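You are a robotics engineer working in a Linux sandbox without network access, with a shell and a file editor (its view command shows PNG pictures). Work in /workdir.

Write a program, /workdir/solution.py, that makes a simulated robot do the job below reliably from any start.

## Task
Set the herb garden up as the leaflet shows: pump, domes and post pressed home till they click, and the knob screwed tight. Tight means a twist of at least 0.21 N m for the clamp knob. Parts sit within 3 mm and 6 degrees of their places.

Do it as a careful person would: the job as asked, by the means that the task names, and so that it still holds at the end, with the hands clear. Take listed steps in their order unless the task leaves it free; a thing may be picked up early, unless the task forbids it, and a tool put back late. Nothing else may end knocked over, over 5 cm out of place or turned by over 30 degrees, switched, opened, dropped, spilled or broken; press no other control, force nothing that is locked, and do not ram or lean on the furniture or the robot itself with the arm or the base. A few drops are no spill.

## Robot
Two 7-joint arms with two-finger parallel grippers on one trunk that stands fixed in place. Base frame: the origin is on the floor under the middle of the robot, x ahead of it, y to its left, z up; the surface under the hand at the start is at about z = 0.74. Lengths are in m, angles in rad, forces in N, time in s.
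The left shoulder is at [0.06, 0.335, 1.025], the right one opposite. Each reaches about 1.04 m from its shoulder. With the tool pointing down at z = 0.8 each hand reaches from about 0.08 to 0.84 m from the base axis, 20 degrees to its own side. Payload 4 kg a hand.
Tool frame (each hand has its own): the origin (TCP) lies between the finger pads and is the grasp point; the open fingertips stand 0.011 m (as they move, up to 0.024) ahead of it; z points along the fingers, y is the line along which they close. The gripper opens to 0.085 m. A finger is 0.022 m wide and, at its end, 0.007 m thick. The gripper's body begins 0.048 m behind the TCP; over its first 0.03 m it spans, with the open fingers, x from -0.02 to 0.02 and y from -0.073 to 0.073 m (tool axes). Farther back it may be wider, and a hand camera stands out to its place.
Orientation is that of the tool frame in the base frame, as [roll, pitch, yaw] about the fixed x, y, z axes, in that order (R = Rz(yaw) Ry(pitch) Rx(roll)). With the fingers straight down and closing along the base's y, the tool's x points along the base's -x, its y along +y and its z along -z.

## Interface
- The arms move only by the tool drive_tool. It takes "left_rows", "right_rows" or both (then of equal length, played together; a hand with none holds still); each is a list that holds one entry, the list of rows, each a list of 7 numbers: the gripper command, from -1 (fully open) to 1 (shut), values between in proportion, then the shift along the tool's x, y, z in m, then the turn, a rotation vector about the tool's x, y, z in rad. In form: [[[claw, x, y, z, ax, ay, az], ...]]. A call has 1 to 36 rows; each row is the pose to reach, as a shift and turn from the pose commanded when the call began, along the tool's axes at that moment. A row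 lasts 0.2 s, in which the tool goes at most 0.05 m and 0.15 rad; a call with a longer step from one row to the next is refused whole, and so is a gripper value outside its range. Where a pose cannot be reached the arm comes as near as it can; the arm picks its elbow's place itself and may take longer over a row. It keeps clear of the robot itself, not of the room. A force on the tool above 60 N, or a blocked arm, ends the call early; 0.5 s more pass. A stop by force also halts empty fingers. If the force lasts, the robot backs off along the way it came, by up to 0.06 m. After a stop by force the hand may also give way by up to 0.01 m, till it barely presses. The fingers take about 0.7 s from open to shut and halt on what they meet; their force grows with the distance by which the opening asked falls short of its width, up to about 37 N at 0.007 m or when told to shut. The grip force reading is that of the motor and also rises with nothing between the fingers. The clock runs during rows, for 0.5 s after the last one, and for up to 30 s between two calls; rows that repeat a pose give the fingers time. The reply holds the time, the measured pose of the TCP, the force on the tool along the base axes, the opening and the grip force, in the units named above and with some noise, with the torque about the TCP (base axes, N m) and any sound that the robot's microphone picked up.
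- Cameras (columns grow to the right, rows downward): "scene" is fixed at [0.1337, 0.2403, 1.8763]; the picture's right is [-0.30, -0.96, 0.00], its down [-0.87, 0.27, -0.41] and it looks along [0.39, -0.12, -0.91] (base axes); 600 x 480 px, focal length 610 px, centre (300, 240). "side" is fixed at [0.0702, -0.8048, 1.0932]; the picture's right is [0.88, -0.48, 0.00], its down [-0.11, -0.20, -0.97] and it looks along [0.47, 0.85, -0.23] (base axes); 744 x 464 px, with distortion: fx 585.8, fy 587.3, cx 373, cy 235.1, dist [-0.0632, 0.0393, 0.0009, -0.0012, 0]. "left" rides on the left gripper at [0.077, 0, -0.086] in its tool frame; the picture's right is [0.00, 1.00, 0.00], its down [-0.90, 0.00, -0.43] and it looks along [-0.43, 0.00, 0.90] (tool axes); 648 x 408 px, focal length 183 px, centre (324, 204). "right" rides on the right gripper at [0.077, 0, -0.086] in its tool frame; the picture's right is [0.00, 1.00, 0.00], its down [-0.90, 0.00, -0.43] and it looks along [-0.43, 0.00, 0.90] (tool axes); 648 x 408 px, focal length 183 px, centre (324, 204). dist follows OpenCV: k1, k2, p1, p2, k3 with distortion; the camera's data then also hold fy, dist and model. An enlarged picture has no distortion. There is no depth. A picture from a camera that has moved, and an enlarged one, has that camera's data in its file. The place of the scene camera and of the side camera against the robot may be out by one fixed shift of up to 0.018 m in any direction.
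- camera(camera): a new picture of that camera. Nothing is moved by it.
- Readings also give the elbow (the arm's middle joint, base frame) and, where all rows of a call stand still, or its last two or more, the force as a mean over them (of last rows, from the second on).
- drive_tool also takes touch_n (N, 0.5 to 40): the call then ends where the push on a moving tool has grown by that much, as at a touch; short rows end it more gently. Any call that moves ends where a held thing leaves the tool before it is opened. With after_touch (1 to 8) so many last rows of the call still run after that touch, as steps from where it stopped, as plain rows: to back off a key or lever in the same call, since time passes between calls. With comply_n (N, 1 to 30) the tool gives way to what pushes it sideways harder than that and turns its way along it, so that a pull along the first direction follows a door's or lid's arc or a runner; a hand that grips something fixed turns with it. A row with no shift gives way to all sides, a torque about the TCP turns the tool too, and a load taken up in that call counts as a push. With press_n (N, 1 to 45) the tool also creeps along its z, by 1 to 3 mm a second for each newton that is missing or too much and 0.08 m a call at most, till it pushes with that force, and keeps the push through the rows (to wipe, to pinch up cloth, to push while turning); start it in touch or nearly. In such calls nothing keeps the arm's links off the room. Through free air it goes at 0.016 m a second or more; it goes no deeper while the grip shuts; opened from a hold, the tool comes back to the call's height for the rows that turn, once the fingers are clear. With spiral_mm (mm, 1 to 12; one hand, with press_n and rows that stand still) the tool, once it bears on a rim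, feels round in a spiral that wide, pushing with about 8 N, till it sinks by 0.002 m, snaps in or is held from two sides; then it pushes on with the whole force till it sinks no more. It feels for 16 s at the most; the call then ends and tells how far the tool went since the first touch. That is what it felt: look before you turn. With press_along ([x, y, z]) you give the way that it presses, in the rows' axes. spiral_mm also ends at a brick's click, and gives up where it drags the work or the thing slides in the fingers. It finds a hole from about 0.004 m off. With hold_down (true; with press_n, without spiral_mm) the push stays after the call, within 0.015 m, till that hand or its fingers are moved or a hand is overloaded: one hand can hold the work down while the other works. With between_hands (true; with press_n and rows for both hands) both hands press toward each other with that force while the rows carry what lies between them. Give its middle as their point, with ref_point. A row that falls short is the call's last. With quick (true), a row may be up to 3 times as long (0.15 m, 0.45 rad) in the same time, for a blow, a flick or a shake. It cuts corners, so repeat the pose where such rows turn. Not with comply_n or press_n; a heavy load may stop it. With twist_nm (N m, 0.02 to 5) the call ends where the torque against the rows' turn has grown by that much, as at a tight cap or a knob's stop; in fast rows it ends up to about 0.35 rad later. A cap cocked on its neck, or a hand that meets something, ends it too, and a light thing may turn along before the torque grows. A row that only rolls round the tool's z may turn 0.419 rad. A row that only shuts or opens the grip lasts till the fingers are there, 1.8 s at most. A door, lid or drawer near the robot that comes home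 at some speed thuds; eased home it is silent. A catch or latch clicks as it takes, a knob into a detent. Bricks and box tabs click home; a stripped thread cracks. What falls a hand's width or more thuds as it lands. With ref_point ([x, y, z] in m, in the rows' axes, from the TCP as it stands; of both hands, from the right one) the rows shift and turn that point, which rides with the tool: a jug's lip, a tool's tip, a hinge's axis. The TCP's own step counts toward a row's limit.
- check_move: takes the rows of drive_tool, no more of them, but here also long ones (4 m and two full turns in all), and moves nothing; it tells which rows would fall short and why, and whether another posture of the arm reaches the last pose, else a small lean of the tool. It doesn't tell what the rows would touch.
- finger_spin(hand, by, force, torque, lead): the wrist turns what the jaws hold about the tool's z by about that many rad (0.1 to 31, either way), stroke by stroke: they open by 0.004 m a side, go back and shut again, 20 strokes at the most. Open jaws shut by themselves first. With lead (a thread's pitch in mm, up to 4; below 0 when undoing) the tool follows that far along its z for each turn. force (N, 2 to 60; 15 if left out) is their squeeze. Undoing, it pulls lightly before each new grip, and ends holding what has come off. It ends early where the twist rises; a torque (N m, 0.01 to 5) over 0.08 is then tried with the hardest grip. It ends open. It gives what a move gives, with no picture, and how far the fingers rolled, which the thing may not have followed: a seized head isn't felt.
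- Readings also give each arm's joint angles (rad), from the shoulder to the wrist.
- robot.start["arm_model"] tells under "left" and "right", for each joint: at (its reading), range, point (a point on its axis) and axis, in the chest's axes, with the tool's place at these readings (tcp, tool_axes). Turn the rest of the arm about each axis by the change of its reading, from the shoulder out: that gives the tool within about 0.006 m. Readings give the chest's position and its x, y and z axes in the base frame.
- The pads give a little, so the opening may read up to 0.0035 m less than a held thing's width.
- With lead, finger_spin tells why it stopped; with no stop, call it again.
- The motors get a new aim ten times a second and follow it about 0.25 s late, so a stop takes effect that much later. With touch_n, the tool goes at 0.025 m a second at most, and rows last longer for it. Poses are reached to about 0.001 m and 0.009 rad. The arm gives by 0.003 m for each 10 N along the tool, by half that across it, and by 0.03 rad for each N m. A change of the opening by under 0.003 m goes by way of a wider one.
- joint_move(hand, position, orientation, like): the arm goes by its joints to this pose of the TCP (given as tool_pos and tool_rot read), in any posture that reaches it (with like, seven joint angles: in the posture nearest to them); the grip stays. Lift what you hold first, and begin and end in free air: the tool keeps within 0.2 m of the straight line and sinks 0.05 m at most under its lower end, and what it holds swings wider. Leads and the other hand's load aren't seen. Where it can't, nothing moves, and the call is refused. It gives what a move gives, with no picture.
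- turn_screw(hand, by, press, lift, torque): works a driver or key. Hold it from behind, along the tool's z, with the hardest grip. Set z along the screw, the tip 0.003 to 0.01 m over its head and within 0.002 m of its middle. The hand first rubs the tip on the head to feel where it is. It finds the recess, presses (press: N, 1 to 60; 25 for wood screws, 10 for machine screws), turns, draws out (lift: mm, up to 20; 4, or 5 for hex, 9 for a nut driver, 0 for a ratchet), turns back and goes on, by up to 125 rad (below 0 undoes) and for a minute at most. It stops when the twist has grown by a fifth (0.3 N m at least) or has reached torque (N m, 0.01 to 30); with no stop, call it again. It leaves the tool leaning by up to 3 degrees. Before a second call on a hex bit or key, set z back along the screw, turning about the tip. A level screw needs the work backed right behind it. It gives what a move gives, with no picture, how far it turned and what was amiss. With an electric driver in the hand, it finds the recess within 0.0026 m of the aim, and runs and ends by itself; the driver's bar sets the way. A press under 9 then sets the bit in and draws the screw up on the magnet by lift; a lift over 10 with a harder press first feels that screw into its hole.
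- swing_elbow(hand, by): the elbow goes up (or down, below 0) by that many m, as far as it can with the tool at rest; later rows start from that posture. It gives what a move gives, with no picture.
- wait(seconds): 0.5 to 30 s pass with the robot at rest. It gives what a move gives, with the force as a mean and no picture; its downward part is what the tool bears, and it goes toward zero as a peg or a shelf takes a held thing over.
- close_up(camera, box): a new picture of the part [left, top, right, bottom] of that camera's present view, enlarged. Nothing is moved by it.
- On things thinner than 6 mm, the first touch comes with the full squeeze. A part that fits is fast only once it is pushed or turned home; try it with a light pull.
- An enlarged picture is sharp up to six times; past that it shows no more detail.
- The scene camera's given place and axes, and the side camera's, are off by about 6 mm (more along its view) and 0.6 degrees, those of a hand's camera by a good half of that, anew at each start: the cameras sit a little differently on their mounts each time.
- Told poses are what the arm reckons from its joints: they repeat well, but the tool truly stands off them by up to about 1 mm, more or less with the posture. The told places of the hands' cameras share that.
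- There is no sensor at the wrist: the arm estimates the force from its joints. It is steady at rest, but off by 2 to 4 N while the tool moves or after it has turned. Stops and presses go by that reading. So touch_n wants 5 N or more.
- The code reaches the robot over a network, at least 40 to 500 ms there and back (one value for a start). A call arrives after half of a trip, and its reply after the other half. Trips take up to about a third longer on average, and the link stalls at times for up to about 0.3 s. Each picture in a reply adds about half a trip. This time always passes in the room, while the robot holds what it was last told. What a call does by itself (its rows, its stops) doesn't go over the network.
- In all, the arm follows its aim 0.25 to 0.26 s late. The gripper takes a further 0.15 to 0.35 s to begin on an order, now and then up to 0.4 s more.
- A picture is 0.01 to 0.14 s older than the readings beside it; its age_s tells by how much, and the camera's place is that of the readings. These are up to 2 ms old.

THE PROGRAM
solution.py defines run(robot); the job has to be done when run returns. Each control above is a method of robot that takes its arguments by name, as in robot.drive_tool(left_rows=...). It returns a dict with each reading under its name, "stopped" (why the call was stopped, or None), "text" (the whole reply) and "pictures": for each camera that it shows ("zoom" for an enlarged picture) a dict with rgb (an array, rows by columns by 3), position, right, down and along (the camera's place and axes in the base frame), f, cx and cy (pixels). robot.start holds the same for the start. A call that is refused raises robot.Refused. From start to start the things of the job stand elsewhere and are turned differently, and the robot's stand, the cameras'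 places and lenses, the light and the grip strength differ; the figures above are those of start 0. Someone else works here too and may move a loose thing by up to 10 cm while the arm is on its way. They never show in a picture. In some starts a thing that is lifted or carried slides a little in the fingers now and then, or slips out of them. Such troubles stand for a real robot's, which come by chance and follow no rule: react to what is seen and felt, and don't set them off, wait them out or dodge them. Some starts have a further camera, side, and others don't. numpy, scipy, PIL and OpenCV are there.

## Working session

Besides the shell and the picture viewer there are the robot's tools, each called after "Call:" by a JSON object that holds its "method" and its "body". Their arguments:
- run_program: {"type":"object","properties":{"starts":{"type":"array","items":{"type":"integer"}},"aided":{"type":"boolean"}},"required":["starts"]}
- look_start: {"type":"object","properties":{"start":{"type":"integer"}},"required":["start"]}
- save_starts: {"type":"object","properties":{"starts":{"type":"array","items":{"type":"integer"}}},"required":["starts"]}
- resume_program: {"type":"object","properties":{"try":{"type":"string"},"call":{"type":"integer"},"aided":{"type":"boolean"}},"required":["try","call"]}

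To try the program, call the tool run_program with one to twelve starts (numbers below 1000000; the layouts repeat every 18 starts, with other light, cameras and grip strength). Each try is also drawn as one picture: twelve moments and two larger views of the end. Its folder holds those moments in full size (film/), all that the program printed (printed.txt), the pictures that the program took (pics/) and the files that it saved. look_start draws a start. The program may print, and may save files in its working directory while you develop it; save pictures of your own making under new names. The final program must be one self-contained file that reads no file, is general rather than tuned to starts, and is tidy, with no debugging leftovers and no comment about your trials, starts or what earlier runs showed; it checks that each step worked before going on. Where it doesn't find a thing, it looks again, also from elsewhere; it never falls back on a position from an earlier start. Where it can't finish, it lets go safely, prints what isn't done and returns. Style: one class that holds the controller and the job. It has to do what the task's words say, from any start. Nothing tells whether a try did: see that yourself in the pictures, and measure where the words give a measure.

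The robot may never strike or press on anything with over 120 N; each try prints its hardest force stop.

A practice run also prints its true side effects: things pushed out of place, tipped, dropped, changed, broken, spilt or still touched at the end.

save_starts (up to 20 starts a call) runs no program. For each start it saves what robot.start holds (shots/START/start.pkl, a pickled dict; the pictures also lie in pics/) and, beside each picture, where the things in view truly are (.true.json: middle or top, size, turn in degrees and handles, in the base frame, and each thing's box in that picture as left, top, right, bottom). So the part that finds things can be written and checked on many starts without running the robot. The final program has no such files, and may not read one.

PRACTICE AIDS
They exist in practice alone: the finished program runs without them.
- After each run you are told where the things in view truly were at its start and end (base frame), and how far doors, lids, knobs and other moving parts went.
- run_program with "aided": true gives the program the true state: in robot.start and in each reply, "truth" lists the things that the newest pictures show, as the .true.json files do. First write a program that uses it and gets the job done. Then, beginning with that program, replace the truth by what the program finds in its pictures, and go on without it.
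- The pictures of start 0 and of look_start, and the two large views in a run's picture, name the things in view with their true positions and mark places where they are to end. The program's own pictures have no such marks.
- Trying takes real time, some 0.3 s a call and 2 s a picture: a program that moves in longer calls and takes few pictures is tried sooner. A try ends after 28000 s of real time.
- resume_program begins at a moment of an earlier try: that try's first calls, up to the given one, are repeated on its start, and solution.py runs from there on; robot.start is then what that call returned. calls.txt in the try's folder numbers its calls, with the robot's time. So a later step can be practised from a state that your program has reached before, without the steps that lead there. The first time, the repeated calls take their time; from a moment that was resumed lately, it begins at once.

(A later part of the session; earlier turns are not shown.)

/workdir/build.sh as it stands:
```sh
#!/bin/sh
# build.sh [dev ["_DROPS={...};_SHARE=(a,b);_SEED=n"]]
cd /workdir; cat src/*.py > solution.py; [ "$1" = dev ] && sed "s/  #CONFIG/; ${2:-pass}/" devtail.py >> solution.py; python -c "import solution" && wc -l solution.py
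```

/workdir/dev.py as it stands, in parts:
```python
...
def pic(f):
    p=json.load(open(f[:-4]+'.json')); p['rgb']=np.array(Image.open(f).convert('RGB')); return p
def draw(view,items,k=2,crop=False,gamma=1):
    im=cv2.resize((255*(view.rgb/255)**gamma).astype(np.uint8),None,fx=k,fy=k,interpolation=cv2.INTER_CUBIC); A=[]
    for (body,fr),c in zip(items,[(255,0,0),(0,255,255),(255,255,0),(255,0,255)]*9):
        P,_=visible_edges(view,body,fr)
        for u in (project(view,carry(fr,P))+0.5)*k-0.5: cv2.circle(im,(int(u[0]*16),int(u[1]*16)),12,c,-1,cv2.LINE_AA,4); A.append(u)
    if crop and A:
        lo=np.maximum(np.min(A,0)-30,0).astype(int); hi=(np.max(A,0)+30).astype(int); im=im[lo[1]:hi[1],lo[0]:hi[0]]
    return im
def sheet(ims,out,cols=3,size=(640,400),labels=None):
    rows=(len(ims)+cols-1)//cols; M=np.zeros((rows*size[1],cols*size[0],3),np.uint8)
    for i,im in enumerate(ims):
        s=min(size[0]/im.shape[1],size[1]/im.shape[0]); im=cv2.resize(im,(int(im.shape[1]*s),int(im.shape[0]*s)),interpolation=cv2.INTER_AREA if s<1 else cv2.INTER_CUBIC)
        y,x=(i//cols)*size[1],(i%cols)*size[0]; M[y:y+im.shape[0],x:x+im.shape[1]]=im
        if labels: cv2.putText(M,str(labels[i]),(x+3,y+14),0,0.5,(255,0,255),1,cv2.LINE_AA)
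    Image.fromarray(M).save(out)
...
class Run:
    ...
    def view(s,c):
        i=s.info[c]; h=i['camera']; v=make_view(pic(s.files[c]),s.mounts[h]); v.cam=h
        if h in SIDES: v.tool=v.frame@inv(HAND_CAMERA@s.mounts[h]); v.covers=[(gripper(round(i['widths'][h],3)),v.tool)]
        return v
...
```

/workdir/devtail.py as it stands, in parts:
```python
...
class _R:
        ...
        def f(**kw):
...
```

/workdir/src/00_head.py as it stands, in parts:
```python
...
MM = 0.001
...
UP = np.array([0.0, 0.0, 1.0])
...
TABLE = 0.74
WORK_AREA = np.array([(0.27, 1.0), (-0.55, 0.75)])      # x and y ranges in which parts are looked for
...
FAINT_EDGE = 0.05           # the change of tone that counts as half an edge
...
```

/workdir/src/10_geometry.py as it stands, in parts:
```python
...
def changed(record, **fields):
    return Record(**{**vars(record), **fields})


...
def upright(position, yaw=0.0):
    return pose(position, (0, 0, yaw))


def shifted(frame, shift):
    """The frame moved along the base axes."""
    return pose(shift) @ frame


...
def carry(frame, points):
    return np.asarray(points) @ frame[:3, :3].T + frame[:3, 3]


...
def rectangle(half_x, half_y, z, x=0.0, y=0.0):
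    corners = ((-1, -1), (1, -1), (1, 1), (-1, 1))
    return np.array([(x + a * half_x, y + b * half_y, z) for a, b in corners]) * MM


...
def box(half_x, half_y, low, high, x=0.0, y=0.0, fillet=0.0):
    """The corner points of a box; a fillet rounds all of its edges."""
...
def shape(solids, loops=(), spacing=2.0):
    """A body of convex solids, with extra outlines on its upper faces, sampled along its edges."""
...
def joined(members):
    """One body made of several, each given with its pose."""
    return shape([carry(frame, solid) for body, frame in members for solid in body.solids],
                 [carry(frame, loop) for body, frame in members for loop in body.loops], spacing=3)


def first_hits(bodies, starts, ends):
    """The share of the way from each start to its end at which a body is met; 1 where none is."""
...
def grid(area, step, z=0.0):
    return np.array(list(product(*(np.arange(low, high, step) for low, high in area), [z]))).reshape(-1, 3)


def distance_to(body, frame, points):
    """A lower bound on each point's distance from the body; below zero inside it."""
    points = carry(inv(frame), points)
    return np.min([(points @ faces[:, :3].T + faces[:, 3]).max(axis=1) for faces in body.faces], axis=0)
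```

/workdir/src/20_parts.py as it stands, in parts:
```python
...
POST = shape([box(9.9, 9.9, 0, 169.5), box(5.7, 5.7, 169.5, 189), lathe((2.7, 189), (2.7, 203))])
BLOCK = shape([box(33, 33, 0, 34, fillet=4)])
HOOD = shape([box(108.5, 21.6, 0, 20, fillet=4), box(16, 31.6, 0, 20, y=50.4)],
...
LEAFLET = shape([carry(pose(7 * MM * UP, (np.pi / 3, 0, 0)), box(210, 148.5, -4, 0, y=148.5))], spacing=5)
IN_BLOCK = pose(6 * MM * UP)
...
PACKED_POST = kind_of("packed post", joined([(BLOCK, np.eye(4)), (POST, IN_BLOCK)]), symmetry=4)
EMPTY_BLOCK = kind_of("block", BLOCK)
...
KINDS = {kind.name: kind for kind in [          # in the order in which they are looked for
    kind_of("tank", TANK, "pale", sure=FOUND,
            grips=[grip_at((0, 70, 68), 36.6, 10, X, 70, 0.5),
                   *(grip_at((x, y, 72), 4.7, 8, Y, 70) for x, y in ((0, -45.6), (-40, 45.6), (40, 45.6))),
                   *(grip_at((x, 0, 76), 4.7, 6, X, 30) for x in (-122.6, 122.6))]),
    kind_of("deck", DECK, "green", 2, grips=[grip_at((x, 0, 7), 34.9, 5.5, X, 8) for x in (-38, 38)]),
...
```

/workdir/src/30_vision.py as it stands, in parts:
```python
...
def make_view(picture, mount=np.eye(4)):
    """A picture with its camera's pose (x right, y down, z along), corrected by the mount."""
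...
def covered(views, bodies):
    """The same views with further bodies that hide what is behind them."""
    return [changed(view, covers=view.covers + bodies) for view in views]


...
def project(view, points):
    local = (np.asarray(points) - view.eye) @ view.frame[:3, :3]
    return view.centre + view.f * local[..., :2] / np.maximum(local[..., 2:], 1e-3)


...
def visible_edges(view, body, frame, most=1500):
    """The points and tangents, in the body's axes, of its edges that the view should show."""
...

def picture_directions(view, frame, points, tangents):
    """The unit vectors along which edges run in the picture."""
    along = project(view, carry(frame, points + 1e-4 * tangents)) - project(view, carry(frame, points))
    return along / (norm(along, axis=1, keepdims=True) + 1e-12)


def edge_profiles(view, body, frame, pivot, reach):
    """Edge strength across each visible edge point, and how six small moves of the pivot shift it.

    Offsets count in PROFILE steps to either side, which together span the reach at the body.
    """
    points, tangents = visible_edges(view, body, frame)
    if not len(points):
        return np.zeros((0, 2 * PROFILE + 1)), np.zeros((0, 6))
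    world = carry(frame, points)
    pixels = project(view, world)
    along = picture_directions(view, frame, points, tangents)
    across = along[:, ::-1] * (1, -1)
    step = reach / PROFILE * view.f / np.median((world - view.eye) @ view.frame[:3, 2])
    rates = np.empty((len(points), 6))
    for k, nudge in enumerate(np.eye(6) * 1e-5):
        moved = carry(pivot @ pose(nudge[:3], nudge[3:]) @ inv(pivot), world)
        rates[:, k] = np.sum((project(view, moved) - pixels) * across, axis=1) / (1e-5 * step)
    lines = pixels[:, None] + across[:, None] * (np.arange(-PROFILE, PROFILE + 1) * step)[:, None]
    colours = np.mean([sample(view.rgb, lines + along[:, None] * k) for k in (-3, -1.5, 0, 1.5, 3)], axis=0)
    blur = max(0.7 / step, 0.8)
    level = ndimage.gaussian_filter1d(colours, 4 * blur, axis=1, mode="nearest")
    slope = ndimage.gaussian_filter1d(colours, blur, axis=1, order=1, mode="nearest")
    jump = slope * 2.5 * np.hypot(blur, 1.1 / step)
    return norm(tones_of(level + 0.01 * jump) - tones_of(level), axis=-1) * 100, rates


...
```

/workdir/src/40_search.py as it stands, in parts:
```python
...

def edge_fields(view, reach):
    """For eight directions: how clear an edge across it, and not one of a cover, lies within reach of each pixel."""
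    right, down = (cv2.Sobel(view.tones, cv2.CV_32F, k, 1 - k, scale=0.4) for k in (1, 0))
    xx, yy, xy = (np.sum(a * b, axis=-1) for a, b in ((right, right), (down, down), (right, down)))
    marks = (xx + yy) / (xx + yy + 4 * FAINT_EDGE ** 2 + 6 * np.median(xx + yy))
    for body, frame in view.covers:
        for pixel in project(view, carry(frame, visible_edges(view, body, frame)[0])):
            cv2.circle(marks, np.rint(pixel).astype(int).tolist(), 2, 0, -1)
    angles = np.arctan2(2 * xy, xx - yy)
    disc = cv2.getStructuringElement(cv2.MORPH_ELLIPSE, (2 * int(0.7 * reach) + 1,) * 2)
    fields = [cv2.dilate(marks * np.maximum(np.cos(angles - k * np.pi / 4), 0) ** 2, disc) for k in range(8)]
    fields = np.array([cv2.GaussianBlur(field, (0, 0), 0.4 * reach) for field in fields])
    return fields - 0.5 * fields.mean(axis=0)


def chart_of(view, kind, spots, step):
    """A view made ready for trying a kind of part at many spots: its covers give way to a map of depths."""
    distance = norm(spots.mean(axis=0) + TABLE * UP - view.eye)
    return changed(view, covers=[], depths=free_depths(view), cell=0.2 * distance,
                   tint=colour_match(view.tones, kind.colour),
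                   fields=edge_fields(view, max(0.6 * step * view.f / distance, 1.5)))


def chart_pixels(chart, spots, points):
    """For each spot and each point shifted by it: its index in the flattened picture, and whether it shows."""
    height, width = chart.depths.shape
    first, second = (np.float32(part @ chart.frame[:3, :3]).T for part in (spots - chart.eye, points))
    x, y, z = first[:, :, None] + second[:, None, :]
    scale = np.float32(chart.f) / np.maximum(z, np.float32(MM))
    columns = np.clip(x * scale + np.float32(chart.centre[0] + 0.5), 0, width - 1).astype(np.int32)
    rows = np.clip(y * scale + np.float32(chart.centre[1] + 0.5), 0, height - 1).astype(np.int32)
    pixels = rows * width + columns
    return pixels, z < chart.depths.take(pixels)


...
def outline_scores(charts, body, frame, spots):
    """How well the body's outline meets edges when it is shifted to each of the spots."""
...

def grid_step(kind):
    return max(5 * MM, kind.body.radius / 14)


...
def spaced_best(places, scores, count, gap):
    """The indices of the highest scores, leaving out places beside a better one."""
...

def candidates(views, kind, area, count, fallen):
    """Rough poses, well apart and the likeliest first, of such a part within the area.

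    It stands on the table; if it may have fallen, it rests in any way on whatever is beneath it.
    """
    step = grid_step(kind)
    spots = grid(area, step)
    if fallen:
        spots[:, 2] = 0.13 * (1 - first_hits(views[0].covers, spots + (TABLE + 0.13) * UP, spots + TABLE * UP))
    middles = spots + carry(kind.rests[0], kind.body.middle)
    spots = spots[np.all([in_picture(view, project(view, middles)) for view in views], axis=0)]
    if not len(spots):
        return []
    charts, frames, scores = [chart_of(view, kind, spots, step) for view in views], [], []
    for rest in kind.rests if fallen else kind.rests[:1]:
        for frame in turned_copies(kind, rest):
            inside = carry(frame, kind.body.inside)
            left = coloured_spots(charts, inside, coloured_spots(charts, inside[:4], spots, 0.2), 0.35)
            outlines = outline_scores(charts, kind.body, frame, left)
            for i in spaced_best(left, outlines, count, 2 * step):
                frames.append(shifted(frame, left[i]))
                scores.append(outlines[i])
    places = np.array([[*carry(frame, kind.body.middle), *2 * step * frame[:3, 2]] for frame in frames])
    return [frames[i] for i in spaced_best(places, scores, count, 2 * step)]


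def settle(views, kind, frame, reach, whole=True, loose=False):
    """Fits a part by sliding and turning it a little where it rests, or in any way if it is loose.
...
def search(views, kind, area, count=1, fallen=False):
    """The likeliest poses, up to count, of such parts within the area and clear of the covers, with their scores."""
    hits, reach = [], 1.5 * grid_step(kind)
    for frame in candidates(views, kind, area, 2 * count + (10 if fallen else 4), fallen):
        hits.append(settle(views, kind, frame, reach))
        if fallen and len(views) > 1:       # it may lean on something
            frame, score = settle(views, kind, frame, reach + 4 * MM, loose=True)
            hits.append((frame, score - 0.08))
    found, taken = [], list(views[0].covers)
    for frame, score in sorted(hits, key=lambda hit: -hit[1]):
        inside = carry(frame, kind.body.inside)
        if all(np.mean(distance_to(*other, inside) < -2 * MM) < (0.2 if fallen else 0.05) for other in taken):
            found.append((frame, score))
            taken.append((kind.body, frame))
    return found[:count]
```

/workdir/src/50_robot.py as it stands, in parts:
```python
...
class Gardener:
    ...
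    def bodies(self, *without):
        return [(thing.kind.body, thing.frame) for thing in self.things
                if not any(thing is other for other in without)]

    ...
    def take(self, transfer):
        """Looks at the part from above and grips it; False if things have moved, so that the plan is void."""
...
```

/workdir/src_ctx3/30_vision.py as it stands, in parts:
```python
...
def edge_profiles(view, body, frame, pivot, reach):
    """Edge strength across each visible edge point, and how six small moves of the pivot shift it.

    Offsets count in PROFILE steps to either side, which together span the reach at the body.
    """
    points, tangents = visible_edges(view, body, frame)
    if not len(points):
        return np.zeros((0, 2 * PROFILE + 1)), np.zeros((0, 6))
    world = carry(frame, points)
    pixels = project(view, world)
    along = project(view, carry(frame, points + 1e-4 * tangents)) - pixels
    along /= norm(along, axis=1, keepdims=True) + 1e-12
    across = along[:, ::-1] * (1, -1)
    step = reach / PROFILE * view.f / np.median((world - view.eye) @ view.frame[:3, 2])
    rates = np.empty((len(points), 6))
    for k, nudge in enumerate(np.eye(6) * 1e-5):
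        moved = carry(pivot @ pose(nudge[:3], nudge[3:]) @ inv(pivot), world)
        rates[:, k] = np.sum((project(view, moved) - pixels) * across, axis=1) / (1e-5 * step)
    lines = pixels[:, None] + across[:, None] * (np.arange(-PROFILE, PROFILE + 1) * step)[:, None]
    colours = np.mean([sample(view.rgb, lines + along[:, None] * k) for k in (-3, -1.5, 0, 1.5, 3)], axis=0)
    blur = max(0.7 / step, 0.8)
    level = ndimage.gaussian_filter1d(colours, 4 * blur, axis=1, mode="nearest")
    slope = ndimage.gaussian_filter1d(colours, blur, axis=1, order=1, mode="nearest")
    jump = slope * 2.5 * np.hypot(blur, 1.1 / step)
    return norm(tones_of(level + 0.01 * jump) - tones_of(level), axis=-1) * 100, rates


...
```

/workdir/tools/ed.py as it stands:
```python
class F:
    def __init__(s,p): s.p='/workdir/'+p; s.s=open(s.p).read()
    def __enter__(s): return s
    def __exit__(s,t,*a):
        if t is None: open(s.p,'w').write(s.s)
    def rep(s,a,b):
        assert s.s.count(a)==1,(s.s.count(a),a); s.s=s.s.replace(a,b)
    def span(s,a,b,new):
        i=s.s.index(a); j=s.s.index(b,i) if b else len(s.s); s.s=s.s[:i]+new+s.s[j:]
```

```bash
cd /workdir && cat >> dev.py <<'E'
def _bodies(R,c,skip=()):
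    I=R.info[c]; B={**{k:K.body for k,K in KINDS.items()},'block':BLOCK,'leaflet':LEAFLET}; B['tank']=joined([(B[n],s) for n,s in I['built']])
    return [(B[n],f) for n,f in I['things'] if n not in skip]
def _scene(R,c):
    P=[pic(R.files[c+k]) for k in range(5)]; p={**P[0],'rgb':np.vstack([np.hstack([P[1]['rgb'],P[3]['rgb']]),np.hstack([P[2]['rgb'],P[4]['rgb']])]),**{k:2*P[0][k] for k in('f','cx','cy')}}
    return make_view(p,R.mounts['scene'])
Run.bodies=_bodies; Run.scene=_scene; Run.scenes=lambda R:[c for c in sorted(R.info) if R.info[c]['camera']=='scene'][::5]
E
cat > /tmp/e5.py <<'E'
import sys; sys.path.insert(0,'/workdir/tools')
from ed import F
with F('src/40_search.py') as f:
    f.rep('''    for body, frame in view.covers:
        for pixel in project(view, carry(frame, visible_edges(view, body, frame)[0])):
            cv2.circle(marks, np.rint(pixel).astype(int).tolist(), 2, 0, -1)
''','')
    f.rep('marks = (xx + yy) /','marks = (1 - view.explained) * (xx + yy) /')
    f.rep('def edge_fields','''def edge_pixels(view, body, frame):
    return np.rint(project(view, carry(frame, visible_edges(view, body, frame)[0]))).astype(int)


def explained_edges(view):
    """1 along the edges of the view's covers, which speak for no other part, else 0."""
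    explained = np.zeros(view.rgb.shape[:2], np.float32)
    for body, frame in view.covers:
        for pixel in edge_pixels(view, body, frame):
            cv2.circle(explained, pixel.tolist(), 2, 1, -1)
    return explained


def edge_fields''')
    f.rep('''    """For eight directions: how clear an edge across it, and not one of a cover, lies within reach of each pixel."""''','''    """For eight directions: how clear an unexplained edge across it lies within reach of each pixel."""''')
    f.rep('for rest in kind.rests if fallen else kind.rests[:1]:','for rest in kind.rests[:3 ** len(views) if fallen else 1]:')
    f.rep('''    hits, reach = [], 1.5 * grid_step(kind)
''','''    def explained_share(frame):
        marks = [view.explained[y, x] for view in views for x, y in edge_pixels(view, kind.body, frame)]
        return sum(marks) / max(len(marks), 1)

    views = [changed(view, explained=explained_edges(view)) for view in views]
    hits, reach = [], 1.5 * grid_step(kind)
''')
    f.rep('''    found, taken = [], list(views[0].covers)
''','''    hits = [(frame, score - max(explained_share(frame) - 0.05, 0)) for frame, score in hits]
    found, taken = [], list(views[0].covers)
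''')
E
python /tmp/e5.py; python - <<'E'
import sys; sys.path.insert(0,'/workdir')
from dev import *
import time
ims=[]
for s in (3,1,2,5,6,7,8,9):
    R=Run(f'017_start{s}'); c=R.scenes()[1]; c2=min(k for k in R.info if k>c+4); v=R.scene(c); v.covers=R.bodies(c2,('post','block'))
    T=[t for t in R.info[c]['truth'] if 'post' in t['name'] or 'block' in t['name']]
    tf=upright([*T[-1]['centre'][:2],TABLE],np.radians(T[-1]['yaw'])); t=time.time()
    r=search([v],PACKED_POST,WORK_AREA); ft,st=settle([v],PACKED_POST,tf,.008)
    print(s,'true %.2f post %.2f block %.2f'%(st,settle(covered([v],[(BLOCK,ft)]),KINDS['post'],ft@IN_BLOCK,.003,False)[1],settle(covered([v],[(POST,ft@IN_BLOCK)]),EMPTY_BLOCK,ft,.003,False)[1]),(ft-tf)[:2,3],[('%.2f'%s_,(f-tf)[:2,3]) for f,s_ in r],'%.1fs'%(time.time()-t),[(t['name'],t['yaw']) for t in T])
    ims.append(draw(v,[(PACKED_POST.body,ft)],2,True))
sheet(ims[:4],'v/s.png',4,(320,400))
E
```

```text
3 true 0.57 post 0.57 block 0.62 [ 0.0008 -0.002 ] [] 2.4s [('lamp post', -86.0)]
1 true 0.65 post 0.72 block 0.60 [0.0055 0.0011] [('0.65', array([ 0.0033, -0.0002]))] 3.1s [('lamp post', -93.0)]
2 true 0.68 post 0.71 block 0.67 [-0.0001 -0.001 ] [('0.68', array([-0.0002, -0.001 ]))] 3.2s [('lamp post', -58.0)]
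5 true 0.71 post 0.75 block 0.77 [0.0006 0.0002] [('0.71', array([0.0006, 0.0002]))] 2.1s [('lamp post', -82.0)]
6 true 0.66 post 0.72 block 0.68 [-0.0002 -0.0009] [('0.66', array([-0.0003, -0.001 ]))] 2.3s [('lamp post', -119.0)]
7 true 0.72 post 0.76 block 0.79 [ 0.0005 -0.0018] [('0.72', array([ 0.0005, -0.0018]))] 2.4s [('lamp post', -90.0)]
8 true 0.72 post 0.78 block 0.71 [0.0024 0.0003] [('0.72', array([0.0024, 0.0003]))] 2.4s [('lamp post', -90.0)]
9 true 0.71 post 0.75 block 0.74 [-0.      0.0007] [('0.71', array([-0.    ,  0.0007]))] 2.1s [('lamp post', -81.0)]
```

View /workdir/v/s.png

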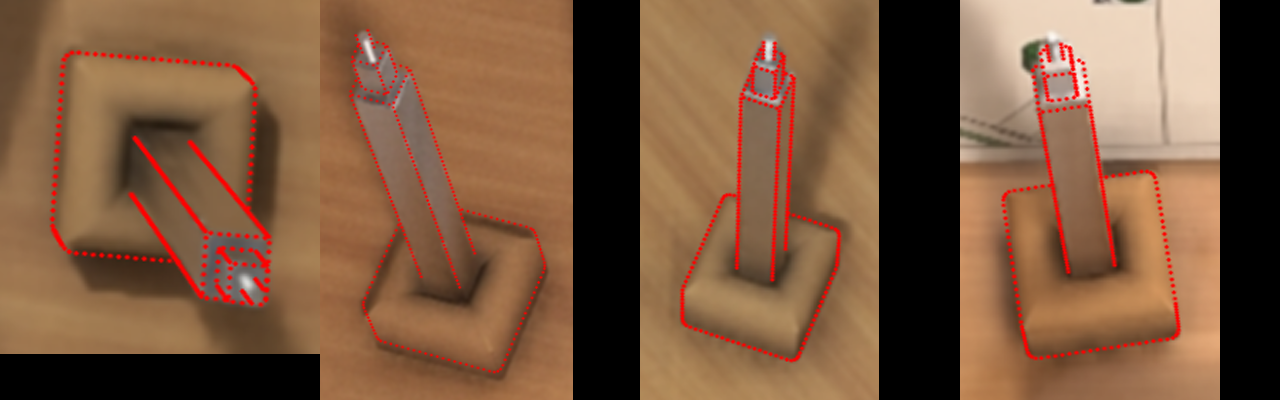

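```bash
cd /workdir && cat > /tmp/e6.py <<'E'
import sys; sys.path.insert(0,'/workdir/tools')
from ed import F
with F('src/40_search.py') as f:
    f.rep('def candidates','''def clashes(body, frame, others):
    """Whether the body would reach well into one of the others."""
    inside = carry(frame, body.inside)
    return any(np.mean(distance_to(*other, inside) < -2 * MM) > 0.15 for other in others)


def candidates''')
    f.rep('''    if fallen:
        spots[:, 2] = 0.13 * (1 - first_hits(views[0].covers, spots + (TABLE + 0.13) * UP, spots + TABLE * UP))
''','''    spots[:, 2] = 0.13 * (1 - first_hits(views[0].covers, spots + (TABLE + 0.13) * UP, spots + TABLE * UP))
    spots = spots[fallen | (spots[:, 2] < MM)]
''')
    f.rep('''    return [frames[i] for i in spaced_best(places, scores, count, 2 * step)]''','''    frames = [frames[i] for i in spaced_best(places, scores, 4 * count, 2 * step)]
    return [frame for frame in frames if not clashes(kind.body, frame, views[0].covers)][:count]''')
    f.rep('''        inside = carry(frame, kind.body.inside)
        if all(np.mean(distance_to(*other, inside) < -2 * MM) < (0.2 if fallen else 0.05) for other in taken):
''','''        if not clashes(kind.body, frame, taken):
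''')
with F('src/20_parts.py') as f:
    f.rep('BLOCK = shape([box(33, 33, 0, 34, fillet=4)])','BLOCK = shape([box(33, 33, 0, 34, fillet=4)], [rectangle(13, 13, 34)])')
E
python /tmp/e6.py; python - <<'E'
import sys; sys.path.insert(0,'/workdir')
from dev import *
import time
ims=[]
for s in (3,1,5):
    R=Run(f'017_start{s}'); c=R.scenes()[1]; c2=min(k for k in R.info if k>c+4); v=R.scene(c); v.covers=R.bodies(c2,('post','block'))
    T=[t for t in R.info[c]['truth'] if 'post' in t['name'] or 'block' in t['name']]
    tf=upright([*T[-1]['centre'][:2],TABLE],np.radians(T[-1]['yaw'])); t=time.time()
    r=search([v],PACKED_POST,WORK_AREA,3); ft,st=settle([v],PACKED_POST,tf,.008)
    print(s,'true %.2f'%st,(ft-tf)[:2,3],[('%.2f'%s_,(f-tf)[:2,3]) for f,s_ in r],'%.1fs'%(time.time()-t))
    if s==3:
        w=changed(v,explained=explained_edges(v)); C=candidates([w],PACKED_POST,WORK_AREA,8,False); ch=[chart_of(w,PACKED_POST,grid(WORK_AREA,.05),grid_step(PACKED_POST))]
        print([(f[:2,3].round(2),outline_scores(ch,PACKED_POST.body,f,np.zeros((1,3)))[0].round(2)) for f in C+[ft]])
        Image.fromarray(draw(v,[(PACKED_POST.body,f) for f in C],1)).resize((900,720)).save('v/s.png')
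E
```

```text
3 true 0.58 [ 0.0007 -0.0021] [('0.28', array([ 0.1127, -0.0542])), ('0.27', array([-0.2263,  0.0565])), ('0.27', array([-0.2296,  0.1841]))] 2.1s
[(array([0.57, 0.33]), np.float64(0.38)), (array([0.9 , 0.21]), np.float64(0.29)), (array([0.57, 0.35]), np.float64(0.36)), (array([0.57, 0.32]), np.float64(0.36)), (array([0.57, 0.37]), np.float64(0.34)), (array([0.92, 0.22]), np.float64(0.29)), (array([0.57, 0.4 ]), np.float64(0.3)), (array([0.57, 0.38]), np.float64(0.32)), (array([0.8 , 0.27]), np.float64(0.39))]
1 true 0.63 [0.0058 0.0012] [('0.63', array([ 0.0032, -0.0003])), ('0.31', array([ 0.0378, -0.4752])), ('0.23', array([-0.1383, -0.3691]))] 1.7s
5 true 0.68 [ 0.0005 -0.0001] [('0.69', array([0.0001, 0.0002])), ('0.44', array([-0.595 , -0.6547])), ('0.44', array([-0.5938, -0.5755]))] 2.2s
```

View /workdir/v/s.png

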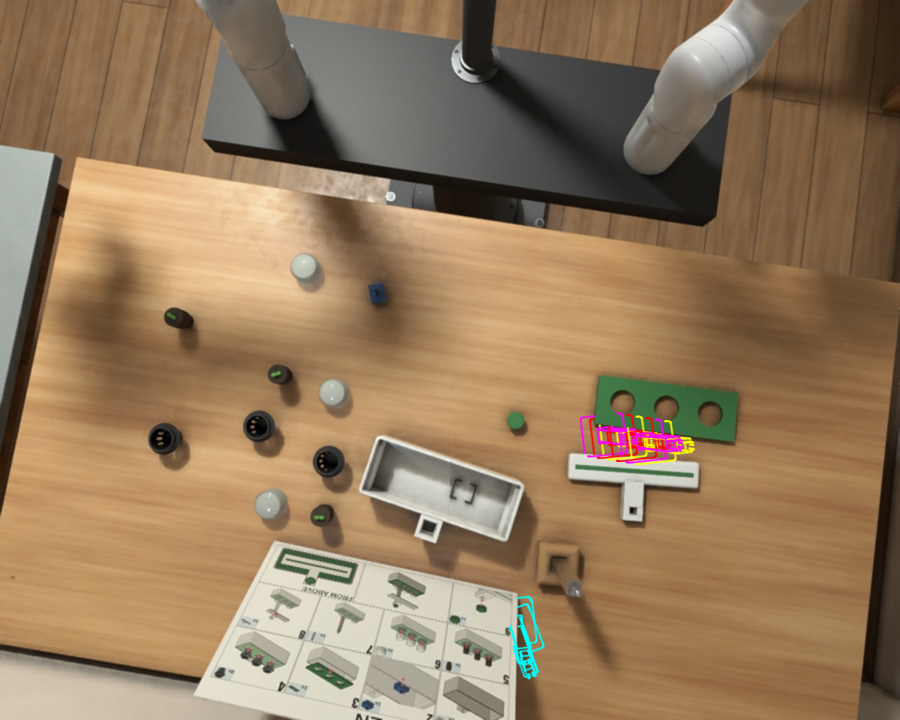

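```bash
cd /workdir && cat > /tmp/e7.py <<'E'
import sys; sys.path.insert(0,'/workdir/tools')
from ed import F
with F('src/40_search.py') as f:
    f.rep('pixel.tolist(), 2, 1, -1','pixel.tolist(), 3, 1, -1')
    f.rep('marks = (1 - view.explained) * (xx + yy) / (xx + yy + 4 * FAINT_EDGE ** 2 + 6 * np.median(xx + yy))\n','marks = (xx + yy) / (xx + yy + 4 * FAINT_EDGE ** 2 + 6 * np.median(xx + yy))\n    marks *= 1 - cv2.dilate(view.explained, np.ones((3, 3)))\n')
    f.rep('explained_share(frame) - 0.05','explained_share(frame) - 0.08')
    f.span('def chart_pixels','def grid_step','''def chart_points(chart, spots, points):
    """For each spot and each point shifted by it: its pixel's flat index, whether it shows, and its ray's slopes."""
    height, width = chart.depths.shape
    first, second = (np.float32(part @ chart.frame[:3, :3]).T for part in (spots - chart.eye, points))
    x, y, z = first[:, :, None] + second[:, None, :]
    z = np.maximum(z, np.float32(MM))
    slopes = x / z, y / z
    columns, rows = (np.clip(slope * np.float32(chart.f) + np.float32(centre + 0.5), 0, size - 1).astype(np.int32)
                     for slope, centre, size in zip(slopes, chart.centre, (width, height)))
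    pixels = rows * width + columns
    return pixels, z < chart.depths.take(pixels), slopes


def coloured_spots(charts, points, spots, needed):
    """The spots by which the points can be shifted so that enough of them show, with the right colour."""
    matched = seen = np.zeros(len(spots))
    for chart in charts:
        pixels, shown, _ = chart_points(chart, spots, points)
        matched, seen = matched + (chart.tint.take(pixels) * shown).mean(axis=1), seen + shown.mean(axis=1)
    return spots[(seen >= needed * len(charts)) & (matched > (needed + 0.2) * seen)]


def outline_scores(charts, body, frame, spots):
    """How well the body's outline meets edges when it is shifted to each of the spots."""
    met, seen = np.zeros((2, len(spots)))
    for chart in charts:
        cells = np.floor(spots[:, :2] / chart.cell) @ (1, 1000)
        for members in (cells == k for k in np.unique(cells)):
            points, tangents = visible_edges(chart, body, shifted(frame, spots[members].mean(axis=0)), most=120)
            if len(points) >= 10:
                pixels, shown, slopes = chart_points(chart, spots[members], carry(frame, points))
                x, y, z = np.float32(tangents @ frame[:3, :3].T @ chart.frame[:3, :3]).T
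                angles = np.arctan2(x - z * slopes[0], z * slopes[1] - y)
                directions = np.rint(angles * np.float32(8 / np.pi)).astype(np.int32) & 7
                met[members] += np.mean(chart.fields.take(directions * chart.depths.size + pixels) * shown, axis=1)
                seen[members] += shown.mean(axis=1)
    return met / np.maximum(seen, 0.7 * len(charts))


''')
    f.rep('spaced_best(places, scores, 4 * count, 2 * step)','spaced_best(places, scores, 4 * count, 3 * step)')
    f.rep('*2 * step * frame[:3, 2]]','*3 * step * frame[:3, 2]]')
with F('src/30_vision.py') as f:
    f.span('def picture_directions','def edge_profiles','')
    f.rep('''    along = picture_directions(view, frame, points, tangents)
''','''    along = project(view, carry(frame, points + 1e-4 * tangents)) - pixels
    along /= norm(along, axis=1, keepdims=True) + 1e-12
''')
E
python /tmp/e7.py; python - <<'E'
import sys; sys.path.insert(0,'/workdir')
from dev import *
import time
for s in (3,1,5):
    R=Run(f'017_start{s}'); c=R.scenes()[1]; c2=min(k for k in R.info if k>c+4); v=R.scene(c); v.covers=R.bodies(c2,('post','block'))
    T=[t for t in R.info[c]['truth'] if 'post' in t['name'] or 'block' in t['name']]
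    tf=upright([*T[-1]['centre'][:2],TABLE],np.radians(T[-1]['yaw'])); t=time.time()
    r=search([v],PACKED_POST,WORK_AREA,3)
    print(s,[('%.2f'%s_,(f-tf)[:2,3]) for f,s_ in r],'%.1fs'%(time.time()-t))
E
./build.sh dev "_DROPS={'plug':2,'basket':2,'post':1,'dome':1,'knob':1,'pump':1}"
```

```text
3 [('0.57', array([ 0.0007, -0.0021])), ('0.43', array([ 0.0364, -0.33  ])), ('0.28', array([-0.2269,  0.0763]))] 2.3s
1 [('0.63', array([ 0.0032, -0.0003])), ('0.38', array([ 0.0361, -0.3414])), ('0.28', array([0.035 , 0.0515]))] 2.1s
5 [('0.69', array([0.0001, 0.0002])), ('0.44', array([-0.595 , -0.6547])), ('0.44', array([-0.5938, -0.5755]))] 2.3s
1593 solution.py
```

Call:
{"method": "run_program", "body": {"starts": [10,11,12,14], "aided": true}}

```text
start 10: the program ran to its end; ended at 1434 s after 543 calls; force stops 0; side effects: none; picture: runs/018_start10/film.png
truly, at the start (base frame, m): herb garden tank middle [0.74, 0.117, 0.78], turned -89.0 degrees; planting deck middle [0.45, 0.298, 0.746], turned 7.0 degrees; net basket middle [0.582, 0.1, 0.765], turned 125.0 degrees; basil seed plug middle [0.686, -0.064, 0.769], turned 133.0 degrees; net basket middle [0.755, -0.297, 0.765], turned -34.0 degrees; basil seed plug middle [0.848, -0.191, 0.769], turned -17.0 degrees; net basket middle [0.485, 0.13, 0.765], turned 164.0 degrees; basil seed plug middle [0.519, -0.21, 0.769], turned 68.0 degrees; grow light hood middle [0.706, 0.397, 0.75], turned -90.0 degrees; water pump middle [0.618, 0.192, 0.755], turned 94.0 degrees; grow dome middle [0.563, -0.021, 0.76], turned 89.0 degrees; grow dome middle [0.815, -0.085, 0.76], turned 155.0 degrees; grow dome middle [0.432, -0.243, 0.76], turned -78.0 degrees; lamp post middle [0.893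, 0.221, 0.847], turned -70.0 degrees; clamp knob middle [0.681, -0.297, 0.75], turned -129.0 degrees
truly, at the end (base frame, m): herb garden tank middle [0.604, 0.116, 0.78], turned -89.0 degrees; planting deck middle [0.585, 0.115, 0.814], turned 91.0 degrees; net basket middle [0.585, 0.115, 0.809], turned -62.0 degrees; basil seed plug middle [0.586, 0.113, 0.817], turned 148.0 degrees; net basket middle [0.586, 0.04, 0.809], turned 93.0 degrees; basil seed plug middle [0.587, 0.04, 0.817], turned -18.0 degrees; net basket middle [0.585, 0.19, 0.809], turned 174.0 degrees; basil seed plug middle [0.793, -0.013, 0.757], turned -48.0 degrees; grow light hood middle [0.616, 0.116, 0.965], turned -90.0 degrees; water pump middle [0.585, 0.153, 0.763], turned 91.0 degrees; grow dome middle [0.585, 0.19, 0.843], turned 60.0 degrees; grow dome middle [0.585, 0.115, 0.843], turned 178.0 degrees; grow dome middle [0.586, 0.04, 0.843], turned -63.0 degrees; lamp post middle [0.651, 0.117, 0.887], turned -89.0 degrees; clamp knob middle [0.651, 0.117, 0.985], turned -48.0 degrees

start 11: the program ran to its end; ended at 1034 s after 442 calls; force stops 0; side effects: none; picture: runs/018_start11/film.png
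truly, at the start (base frame, m): herb garden tank middle [0.759, 0.15, 0.78], turned -79.0 degrees; planting deck middle [0.463, 0.487, 0.746], turned -100.0 degrees; net basket middle [0.571, 0.335, 0.765], turned -80.0 degrees; basil seed plug middle [0.512, 0.144, 0.769], turned -152.0 degrees; net basket middle [0.408, 0.121, 0.765], turned -137.0 degrees; basil seed plug middle [0.806, -0.046, 0.769], turned -25.0 degrees; net basket middle [0.619, 0.138, 0.765], turned -168.0 degrees; basil seed plug middle [0.616, -0.207, 0.769], turned -177.0 degrees; grow light hood middle [0.744, 0.57, 0.75], turned -88.0 degrees; water pump middle [0.717, 0.357, 0.755], turned 82.0 degrees; grow dome middle [0.704, -0.126, 0.76], turned -88.0 degrees; grow dome middle [0.585, 0.023, 0.76], turned -98.0 degrees; grow dome middle [0.504, 0.004, 0.76], turned -62.0 degrees; lamp post middle [0.839, 0.471, 0.847], turned -87.0 degrees; clamp knob middle [0.524, -0.127, 0.75], turned 112.0 degrees
truly, at the end (base frame, m): herb garden tank middle [0.749, 0.152, 0.78], turned -75.0 degrees; planting deck middle [0.73, 0.148, 0.814], turned -75.0 degrees; net basket middle [0.571, 0.335, 0.765], turned -80.0 degrees; basil seed plug middle [0.512, 0.144, 0.769], turned -152.0 degrees; net basket middle [0.748, 0.075, 0.809], turned 45.0 degrees; basil seed plug middle [0.806, -0.046, 0.769], turned -25.0 degrees; net basket middle [0.635, 0.044, 0.765], turned 171.0 degrees; basil seed plug middle [0.616, -0.207, 0.769], turned -177.0 degrees; grow light hood middle [0.744, 0.57, 0.75], turned -88.0 degrees; water pump middle [0.722, 0.184, 0.763], turned 103.0 degrees; grow dome middle [0.704, -0.126, 0.76], turned -88.0 degrees; grow dome middle [0.441, 0.071, 0.76], turned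 -129.0 degrees; grow dome middle [0.504, 0.004, 0.76], turned -62.0 degrees; lamp post middle [0.839, 0.471, 0.847], turned -87.0 degrees; clamp knob middle [0.524, -0.127, 0.75], turned 112.0 degrees

start 12: the program ran to its end; ended at 1500 s after 472 calls; force stops 0; side effects: none; picture: runs/018_start12/film.png
truly, at the start (base frame, m): herb garden tank middle [0.674, 0.089, 0.78], turned 97.0 degrees; planting deck middle [0.519, 0.396, 0.746], turned -133.0 degrees; net basket middle [0.354, -0.107, 0.765], turned -2.0 degrees; basil seed plug middle [0.528, 0.176, 0.769], turned -20.0 degrees; net basket middle [0.717, -0.23, 0.765], turned -31.0 degrees; basil seed plug middle [0.453, -0.054, 0.769], turned 52.0 degrees; net basket middle [0.632, -0.359, 0.765], turned -79.0 degrees; basil seed plug middle [0.59, -0.217, 0.769], turned 15.0 degrees; grow light hood middle [0.719, 0.37, 0.75], turned -96.0 degrees; water pump middle [0.587, -0.113, 0.755], turned -30.0 degrees; grow dome middle [0.677, -0.13, 0.76], turned -16.0 degrees; grow dome middle [0.541, -0.353, 0.76], turned -151.0 degrees; grow dome middle [0.722, -0.333, 0.76], turned -153.0 degrees; lamp post middle [0.846, 0.298, 0.847], turned -65.0 degrees; clamp knob middle [0.524, -0.109, 0.75], turned -111.0 degrees
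truly, at the end (base frame, m): herb garden tank middle [0.656, 0.096, 0.78], turned 88.0 degrees; planting deck middle [0.673, 0.093, 0.785], turned -92.0 degrees; net basket middle [0.38, -0.111, 0.765], turned 0.0 degrees; basil seed plug middle [0.528, 0.176, 0.769], turned -20.0 degrees; net basket middle [0.671, 0.019, 0.799], turned 30.0 degrees; basil seed plug middle [0.453, -0.054, 0.769], turned 52.0 degrees; net basket middle [0.411, 0.16, 0.765], turned -70.0 degrees; basil seed plug middle [0.59, -0.217, 0.769], turned 15.0 degrees; grow light hood middle [0.719, 0.37, 0.75], turned -96.0 degrees; water pump middle [0.673, 0.058, 0.763], turned 89.0 degrees; grow dome middle [0.677, -0.13, 0.76], turned -16.0 degrees; grow dome middle [0.541, -0.353, 0.76], turned -151.0 degrees; grow dome middle [0.734, -0.336, 0.76], turned -148.0 degrees; lamp post middle [0.846, 0.298, 0.847], turned -65.0 degrees; clamp knob middle [0.524, -0.109, 0.75], turned -111.0 degrees

start 14: the program ran to its end; ended at 647 s after 293 calls; force stops 0; side effects: none; picture: runs/018_start14/film.png
truly, at the start (base frame, m): herb garden tank middle [0.637, -0.008, 0.78], turned -2.0 degrees; planting deck middle [0.471, 0.4, 0.746], turned -122.0 degrees; net basket middle [0.683, -0.334, 0.765], turned -68.0 degrees; basil seed plug middle [0.573, 0.165, 0.769], turned -157.0 degrees; net basket middle [0.397, -0.037, 0.765], turned 176.0 degrees; basil seed plug middle [0.777, -0.294, 0.769], turned 12.0 degrees; net basket middle [0.52, -0.188, 0.765], turned 55.0 degrees; basil seed plug middle [0.709, -0.231, 0.769], turned -83.0 degrees; grow light hood middle [0.751, 0.425, 0.75], turned -73.0 degrees; water pump middle [0.475, 0.018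, 0.755], turned 179.0 degrees; grow dome middle [0.753, 0.112, 0.76], turned -83.0 degrees; grow dome middle [0.666, -0.164, 0.76], turned -10.0 degrees; grow dome middle [0.57, -0.298, 0.76], turned -99.0 degrees; lamp post middle [0.879, 0.241, 0.847], turned -66.0 degrees; clamp knob middle [0.393, 0.076, 0.75], turned -97.0 degrees
truly, at the end (base frame, m): herb garden tank middle [0.637, -0.008, 0.78], turned -2.0 degrees; planting deck middle [0.637, -0.026, 0.814], turned 178.0 degrees; net basket middle [0.541, -0.166, 0.765], turned -90.0 degrees; basil seed plug middle [0.573, 0.165, 0.769], turned -157.0 degrees; net basket middle [0.397, -0.037, 0.765], turned 176.0 degrees; basil seed plug middle [0.777, -0.294, 0.769], turned 12.0 degrees; net basket middle [0.712, -0.029, 0.809], turned 98.0 degrees; basil seed plug middle [0.709, -0.231, 0.769], turned -83.0 degrees; grow light hood middle [0.751, 0.425, 0.75], turned -73.0 degrees; water pump middle [0.599, -0.025, 0.763], turned 178.0 degrees; grow dome middle [0.753, 0.112, 0.76], turned -83.0 degrees; grow dome middle [0.666, -0.164, 0.76], turned -10.0 degrees; grow dome middle [0.57, -0.298, 0.76], turned -99.0 degrees; lamp post middle [0.879, 0.241, 0.847], turned -66.0 degrees; clamp knob middle [0.393, 0.076, 0.75], turned -97.0 degrees
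```

```bash
cd /workdir && cat > tools/sum.py <<'E'
import sys,re,glob
V=int(sys.argv[2]) if len(sys.argv)>2 else 14
for r in sorted(glob.glob(f'/workdir/runs/{sys.argv[1]}'+('' if 'start' in sys.argv[1] else '*')),key=lambda r:int(r.split('start')[1])):
    print('==',r.split('/')[-1],end=' '); out=[]; t0=p0=None; last=''; n=0; sp=0; inj=0; plan=''
    for l in open(r+'/log.txt'):
        l=l.strip()
        if l.startswith('#'):
            last=l; n+=' 7 [' in l or ' 10 [' in l; sp+='SPIRAL' in l
            if 'limit' in l or 'reach' in l or 'blocked' in l: out.append('\n  '+re.sub(r' (q|F) \[[^]]*\]','',l)[:200]+'\n')
        m=re.match(r'#(\d+) t([\d.]+).*?(\[.*?\])',last)
        if l.startswith('PLAN') and 'NONE' not in l: plan=re.match(r'PLAN (\w+) .*? l(\d+).*tilt (\S+) to \[\S+ \S+ (\d+).*l(\d+)',l)
        if l.startswith('TAKE'):
            t0=float(m[2]); p0=eval(m[3]); n=sp=0
            if 'False' in l: out.append('?')
            elif plan[1]=='tank': out.append('pull')
            elif int(plan[2])>8 or int(plan[4])<745: out.append('(%s l%s>%s t%s)'%(plan[1],plan[2],plan[5],plan[3]))
        if l.startswith('PUSH'): w=l.split(); out.append(w[1][:2].upper()+('' if w[2]=='True' else '-FAIL#'+m[1])+(f'*{n}' if n>1 else '')+'@'*sp); n=sp=0
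        if l.startswith('PLAN') and 'NONE' in l: out.append('none:'+l.split()[1])
        if l.startswith('INJECT'): inj=1
        if l.startswith('Setback'):
            x=' dt %.1f d %s'%(float(m[2])-t0,[round((a-b)*1000) for a,b in zip(eval(m[3]),p0)]) if 'slipped' in l and not inj else ''
            out.append(f'\n  #{m[1]} '+l[9:].replace('slipped out of the fingers','DROP' if inj else 'SLIP').replace('the ','').replace('fingers did not get hold of','miss')[:90]+x); inj=0
        if l.startswith('TRUTH'):
            for a in re.findall(r"\('(\w+)', \[(.*?)\], (\d+), ([\d.]+)\)",l):
                if int(a[2])>4: out.append('<%s %s l%s>'%(a[0],a[1].replace('0.','').replace(',',''),a[2]))
        if l.startswith('search') and ' x3 ' in l:
            a=re.match(r'search (.*) x3 pic (\d+) (?:(\S+)\[.*?l(\d+).*?\](?: ERR\((\S+) (\S+) (\S+))?)?',l)
            out.append('{%s@%s %s'%(a[1][:3],a[2],a[3])+(' l%s e%.0f}'%(a[4],sum(float(x or 0)**2 for x in a.groups()[4:])**.5) if a[3] else '}'))
        if l.startswith(('END','Trace')): out.append(l[:150].replace("'",''))
    L=' '.join(out).split('\n'); print('\n'.join(x[:420] for x in (L if len(L)<=V else L[:V-1]+['  ...']+L[-1:])))
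E
python tools/sum.py 018
```

```text
== 018_start10 PU@ 
  #60 deck DROP DE 
  #96 basket DROP <basket 823 -296 763 l73> {bas@108 0.75 l73 e1} (basket l73>0 t36>-36) BA 
  #151 miss basket 
  #169 basket DROP <basket 605 018 763 l73> {bas@181 0.77 l73 e1} (basket l73>0 t25>-48) BA BA 
  #245 plug DROP <plug 793 -013 757 l90> PL PL ? 
  #307 miss plug <plug 793 -013 757 l90> 
  #333 dome DROP <plug 793 -013 757 l90> DO DO DO pull PO 
  #434 hood DROP <plug 793 -013 757 l90> HO 
  #470 knob DROP <plug 793 -013 757 l90> <knob 894 -173 755 l90> {kno@482 0.70 l90 e1} none:knob (knob l90>90 t-11>-12) (knob l90>0 t-36>53) KN END left [] tight True cpu 149
== 018_start11 pull 
  #56 pump DROP PU DE 
  #108 basket DROP <basket 438 169 763 l73> {bas@120 0.82 l73 e2} 
  #131 miss basket <basket 434 167 762 l74> {bas@143 0.80 l73 e2} 
  #154 miss basket <basket 432 165 762 l74> {bas@166 0.80 l73 e2} 
  #177 miss basket <basket 431 163 762 l74> {bas@189 0.80 l73 e2} 
  #200 miss basket <basket 43 161 762 l74> {bas@212 0.80 l73 e2} 
  #223 miss basket <basket 429 16 762 l74> {bas@235 0.80 l73 e2} 
  #246 miss basket <basket 427 158 762 l74> {bas@258 0.80 l73 e2} (basket l73>0 t-50>23) BA ? 
  #306 basket DROP <basket 632 043 765 l180> ? 
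  #324 miss basket <basket 633 045 765 l180> {bas@336 0.75 l180 e3} none:basket none:basket (dome l0>0 t0>0) none:basket none:basket 
  #351 no hand can get at basket <basket 633 045 765 l180> ? 
  #369 miss basket <basket 635 046 765 l180> ? 
  ...
  #441 miss basket END left [basket, basket, plug, plug, plug, dome, dome, dome, post, hood, knob] tight False cpu 228
== 018_start12 
  #44 pump DROP none:pump (pump l0>0 t0>0) PU@ DE*3 
  #117 basket DROP <basket 675 -341 763 l73> {bas@129 0.79 l73 e1} (basket l73>0 t-12>61) BA-FAIL#158@ BA-FAIL#165@ <deck 674 09 79 l18> <basket 198 -594 1.061 l13> BA@ 
  #185 basket does not sit as it should <deck 672 093 785 l15> <basket 671 02 799 l15> BA-FAIL#211@ BA-FAIL#217@ BA-FAIL#223@ BA-FAIL#229@ 
  #230 basket does not go onto its seat BA-FAIL#250@ BA-FAIL#256@ BA-FAIL#262@ BA-FAIL#268@ 
  #269 basket does not go onto its seat BA-FAIL#289@ BA-FAIL#295@ BA-FAIL#301@ BA-FAIL#307@ 
  #308 basket does not go onto its seat BA-FAIL#328@ BA-FAIL#334@ BA-FAIL#340@ BA-FAIL#346@ 
  #347 basket does not go onto its seat BA-FAIL#367@ BA-FAIL#373@ BA-FAIL#379@ BA-FAIL#385@ 
  #386 basket does not go onto its seat BA-FAIL#406@ BA-FAIL#412@ BA-FAIL#418@ BA-FAIL#424@ 
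  #425 basket does not go onto its seat BA-FAIL#445@ BA-FAIL#451@ BA-FAIL#457@ BA-FAIL#463@ 
  #464 basket does not go onto its seat END left [basket, basket, basket, plug, plug, plug, dome, dome, dome, post, hood, knob] tight False cpu 126
== 018_start14 none:pump (pump l0>0 t0>-0) 
  #60 pump DROP PU DE 
  #116 basket DROP <basket 774 -414 763 l73> {bas@128 0.80 l73 e1} (basket l73>0 t37>-36) BA 
  #172 basket DROP <basket 537 -159 765 l180> ? 
  #190 miss basket ? 
  #208 miss basket <basket 539 -164 765 l180> ? 
  #226 miss basket ? ? ? 
  #248 miss basket <basket 54 -163 765 l180> ? 
  #266 miss basket <basket 54 -164 765 l180> ? 
  #284 miss basket <basket 541 -166 765 l180> ? END left [basket, basket, plug, plug, plug, dome, dome, dome, post, hood, knob] tight False cpu 117
```

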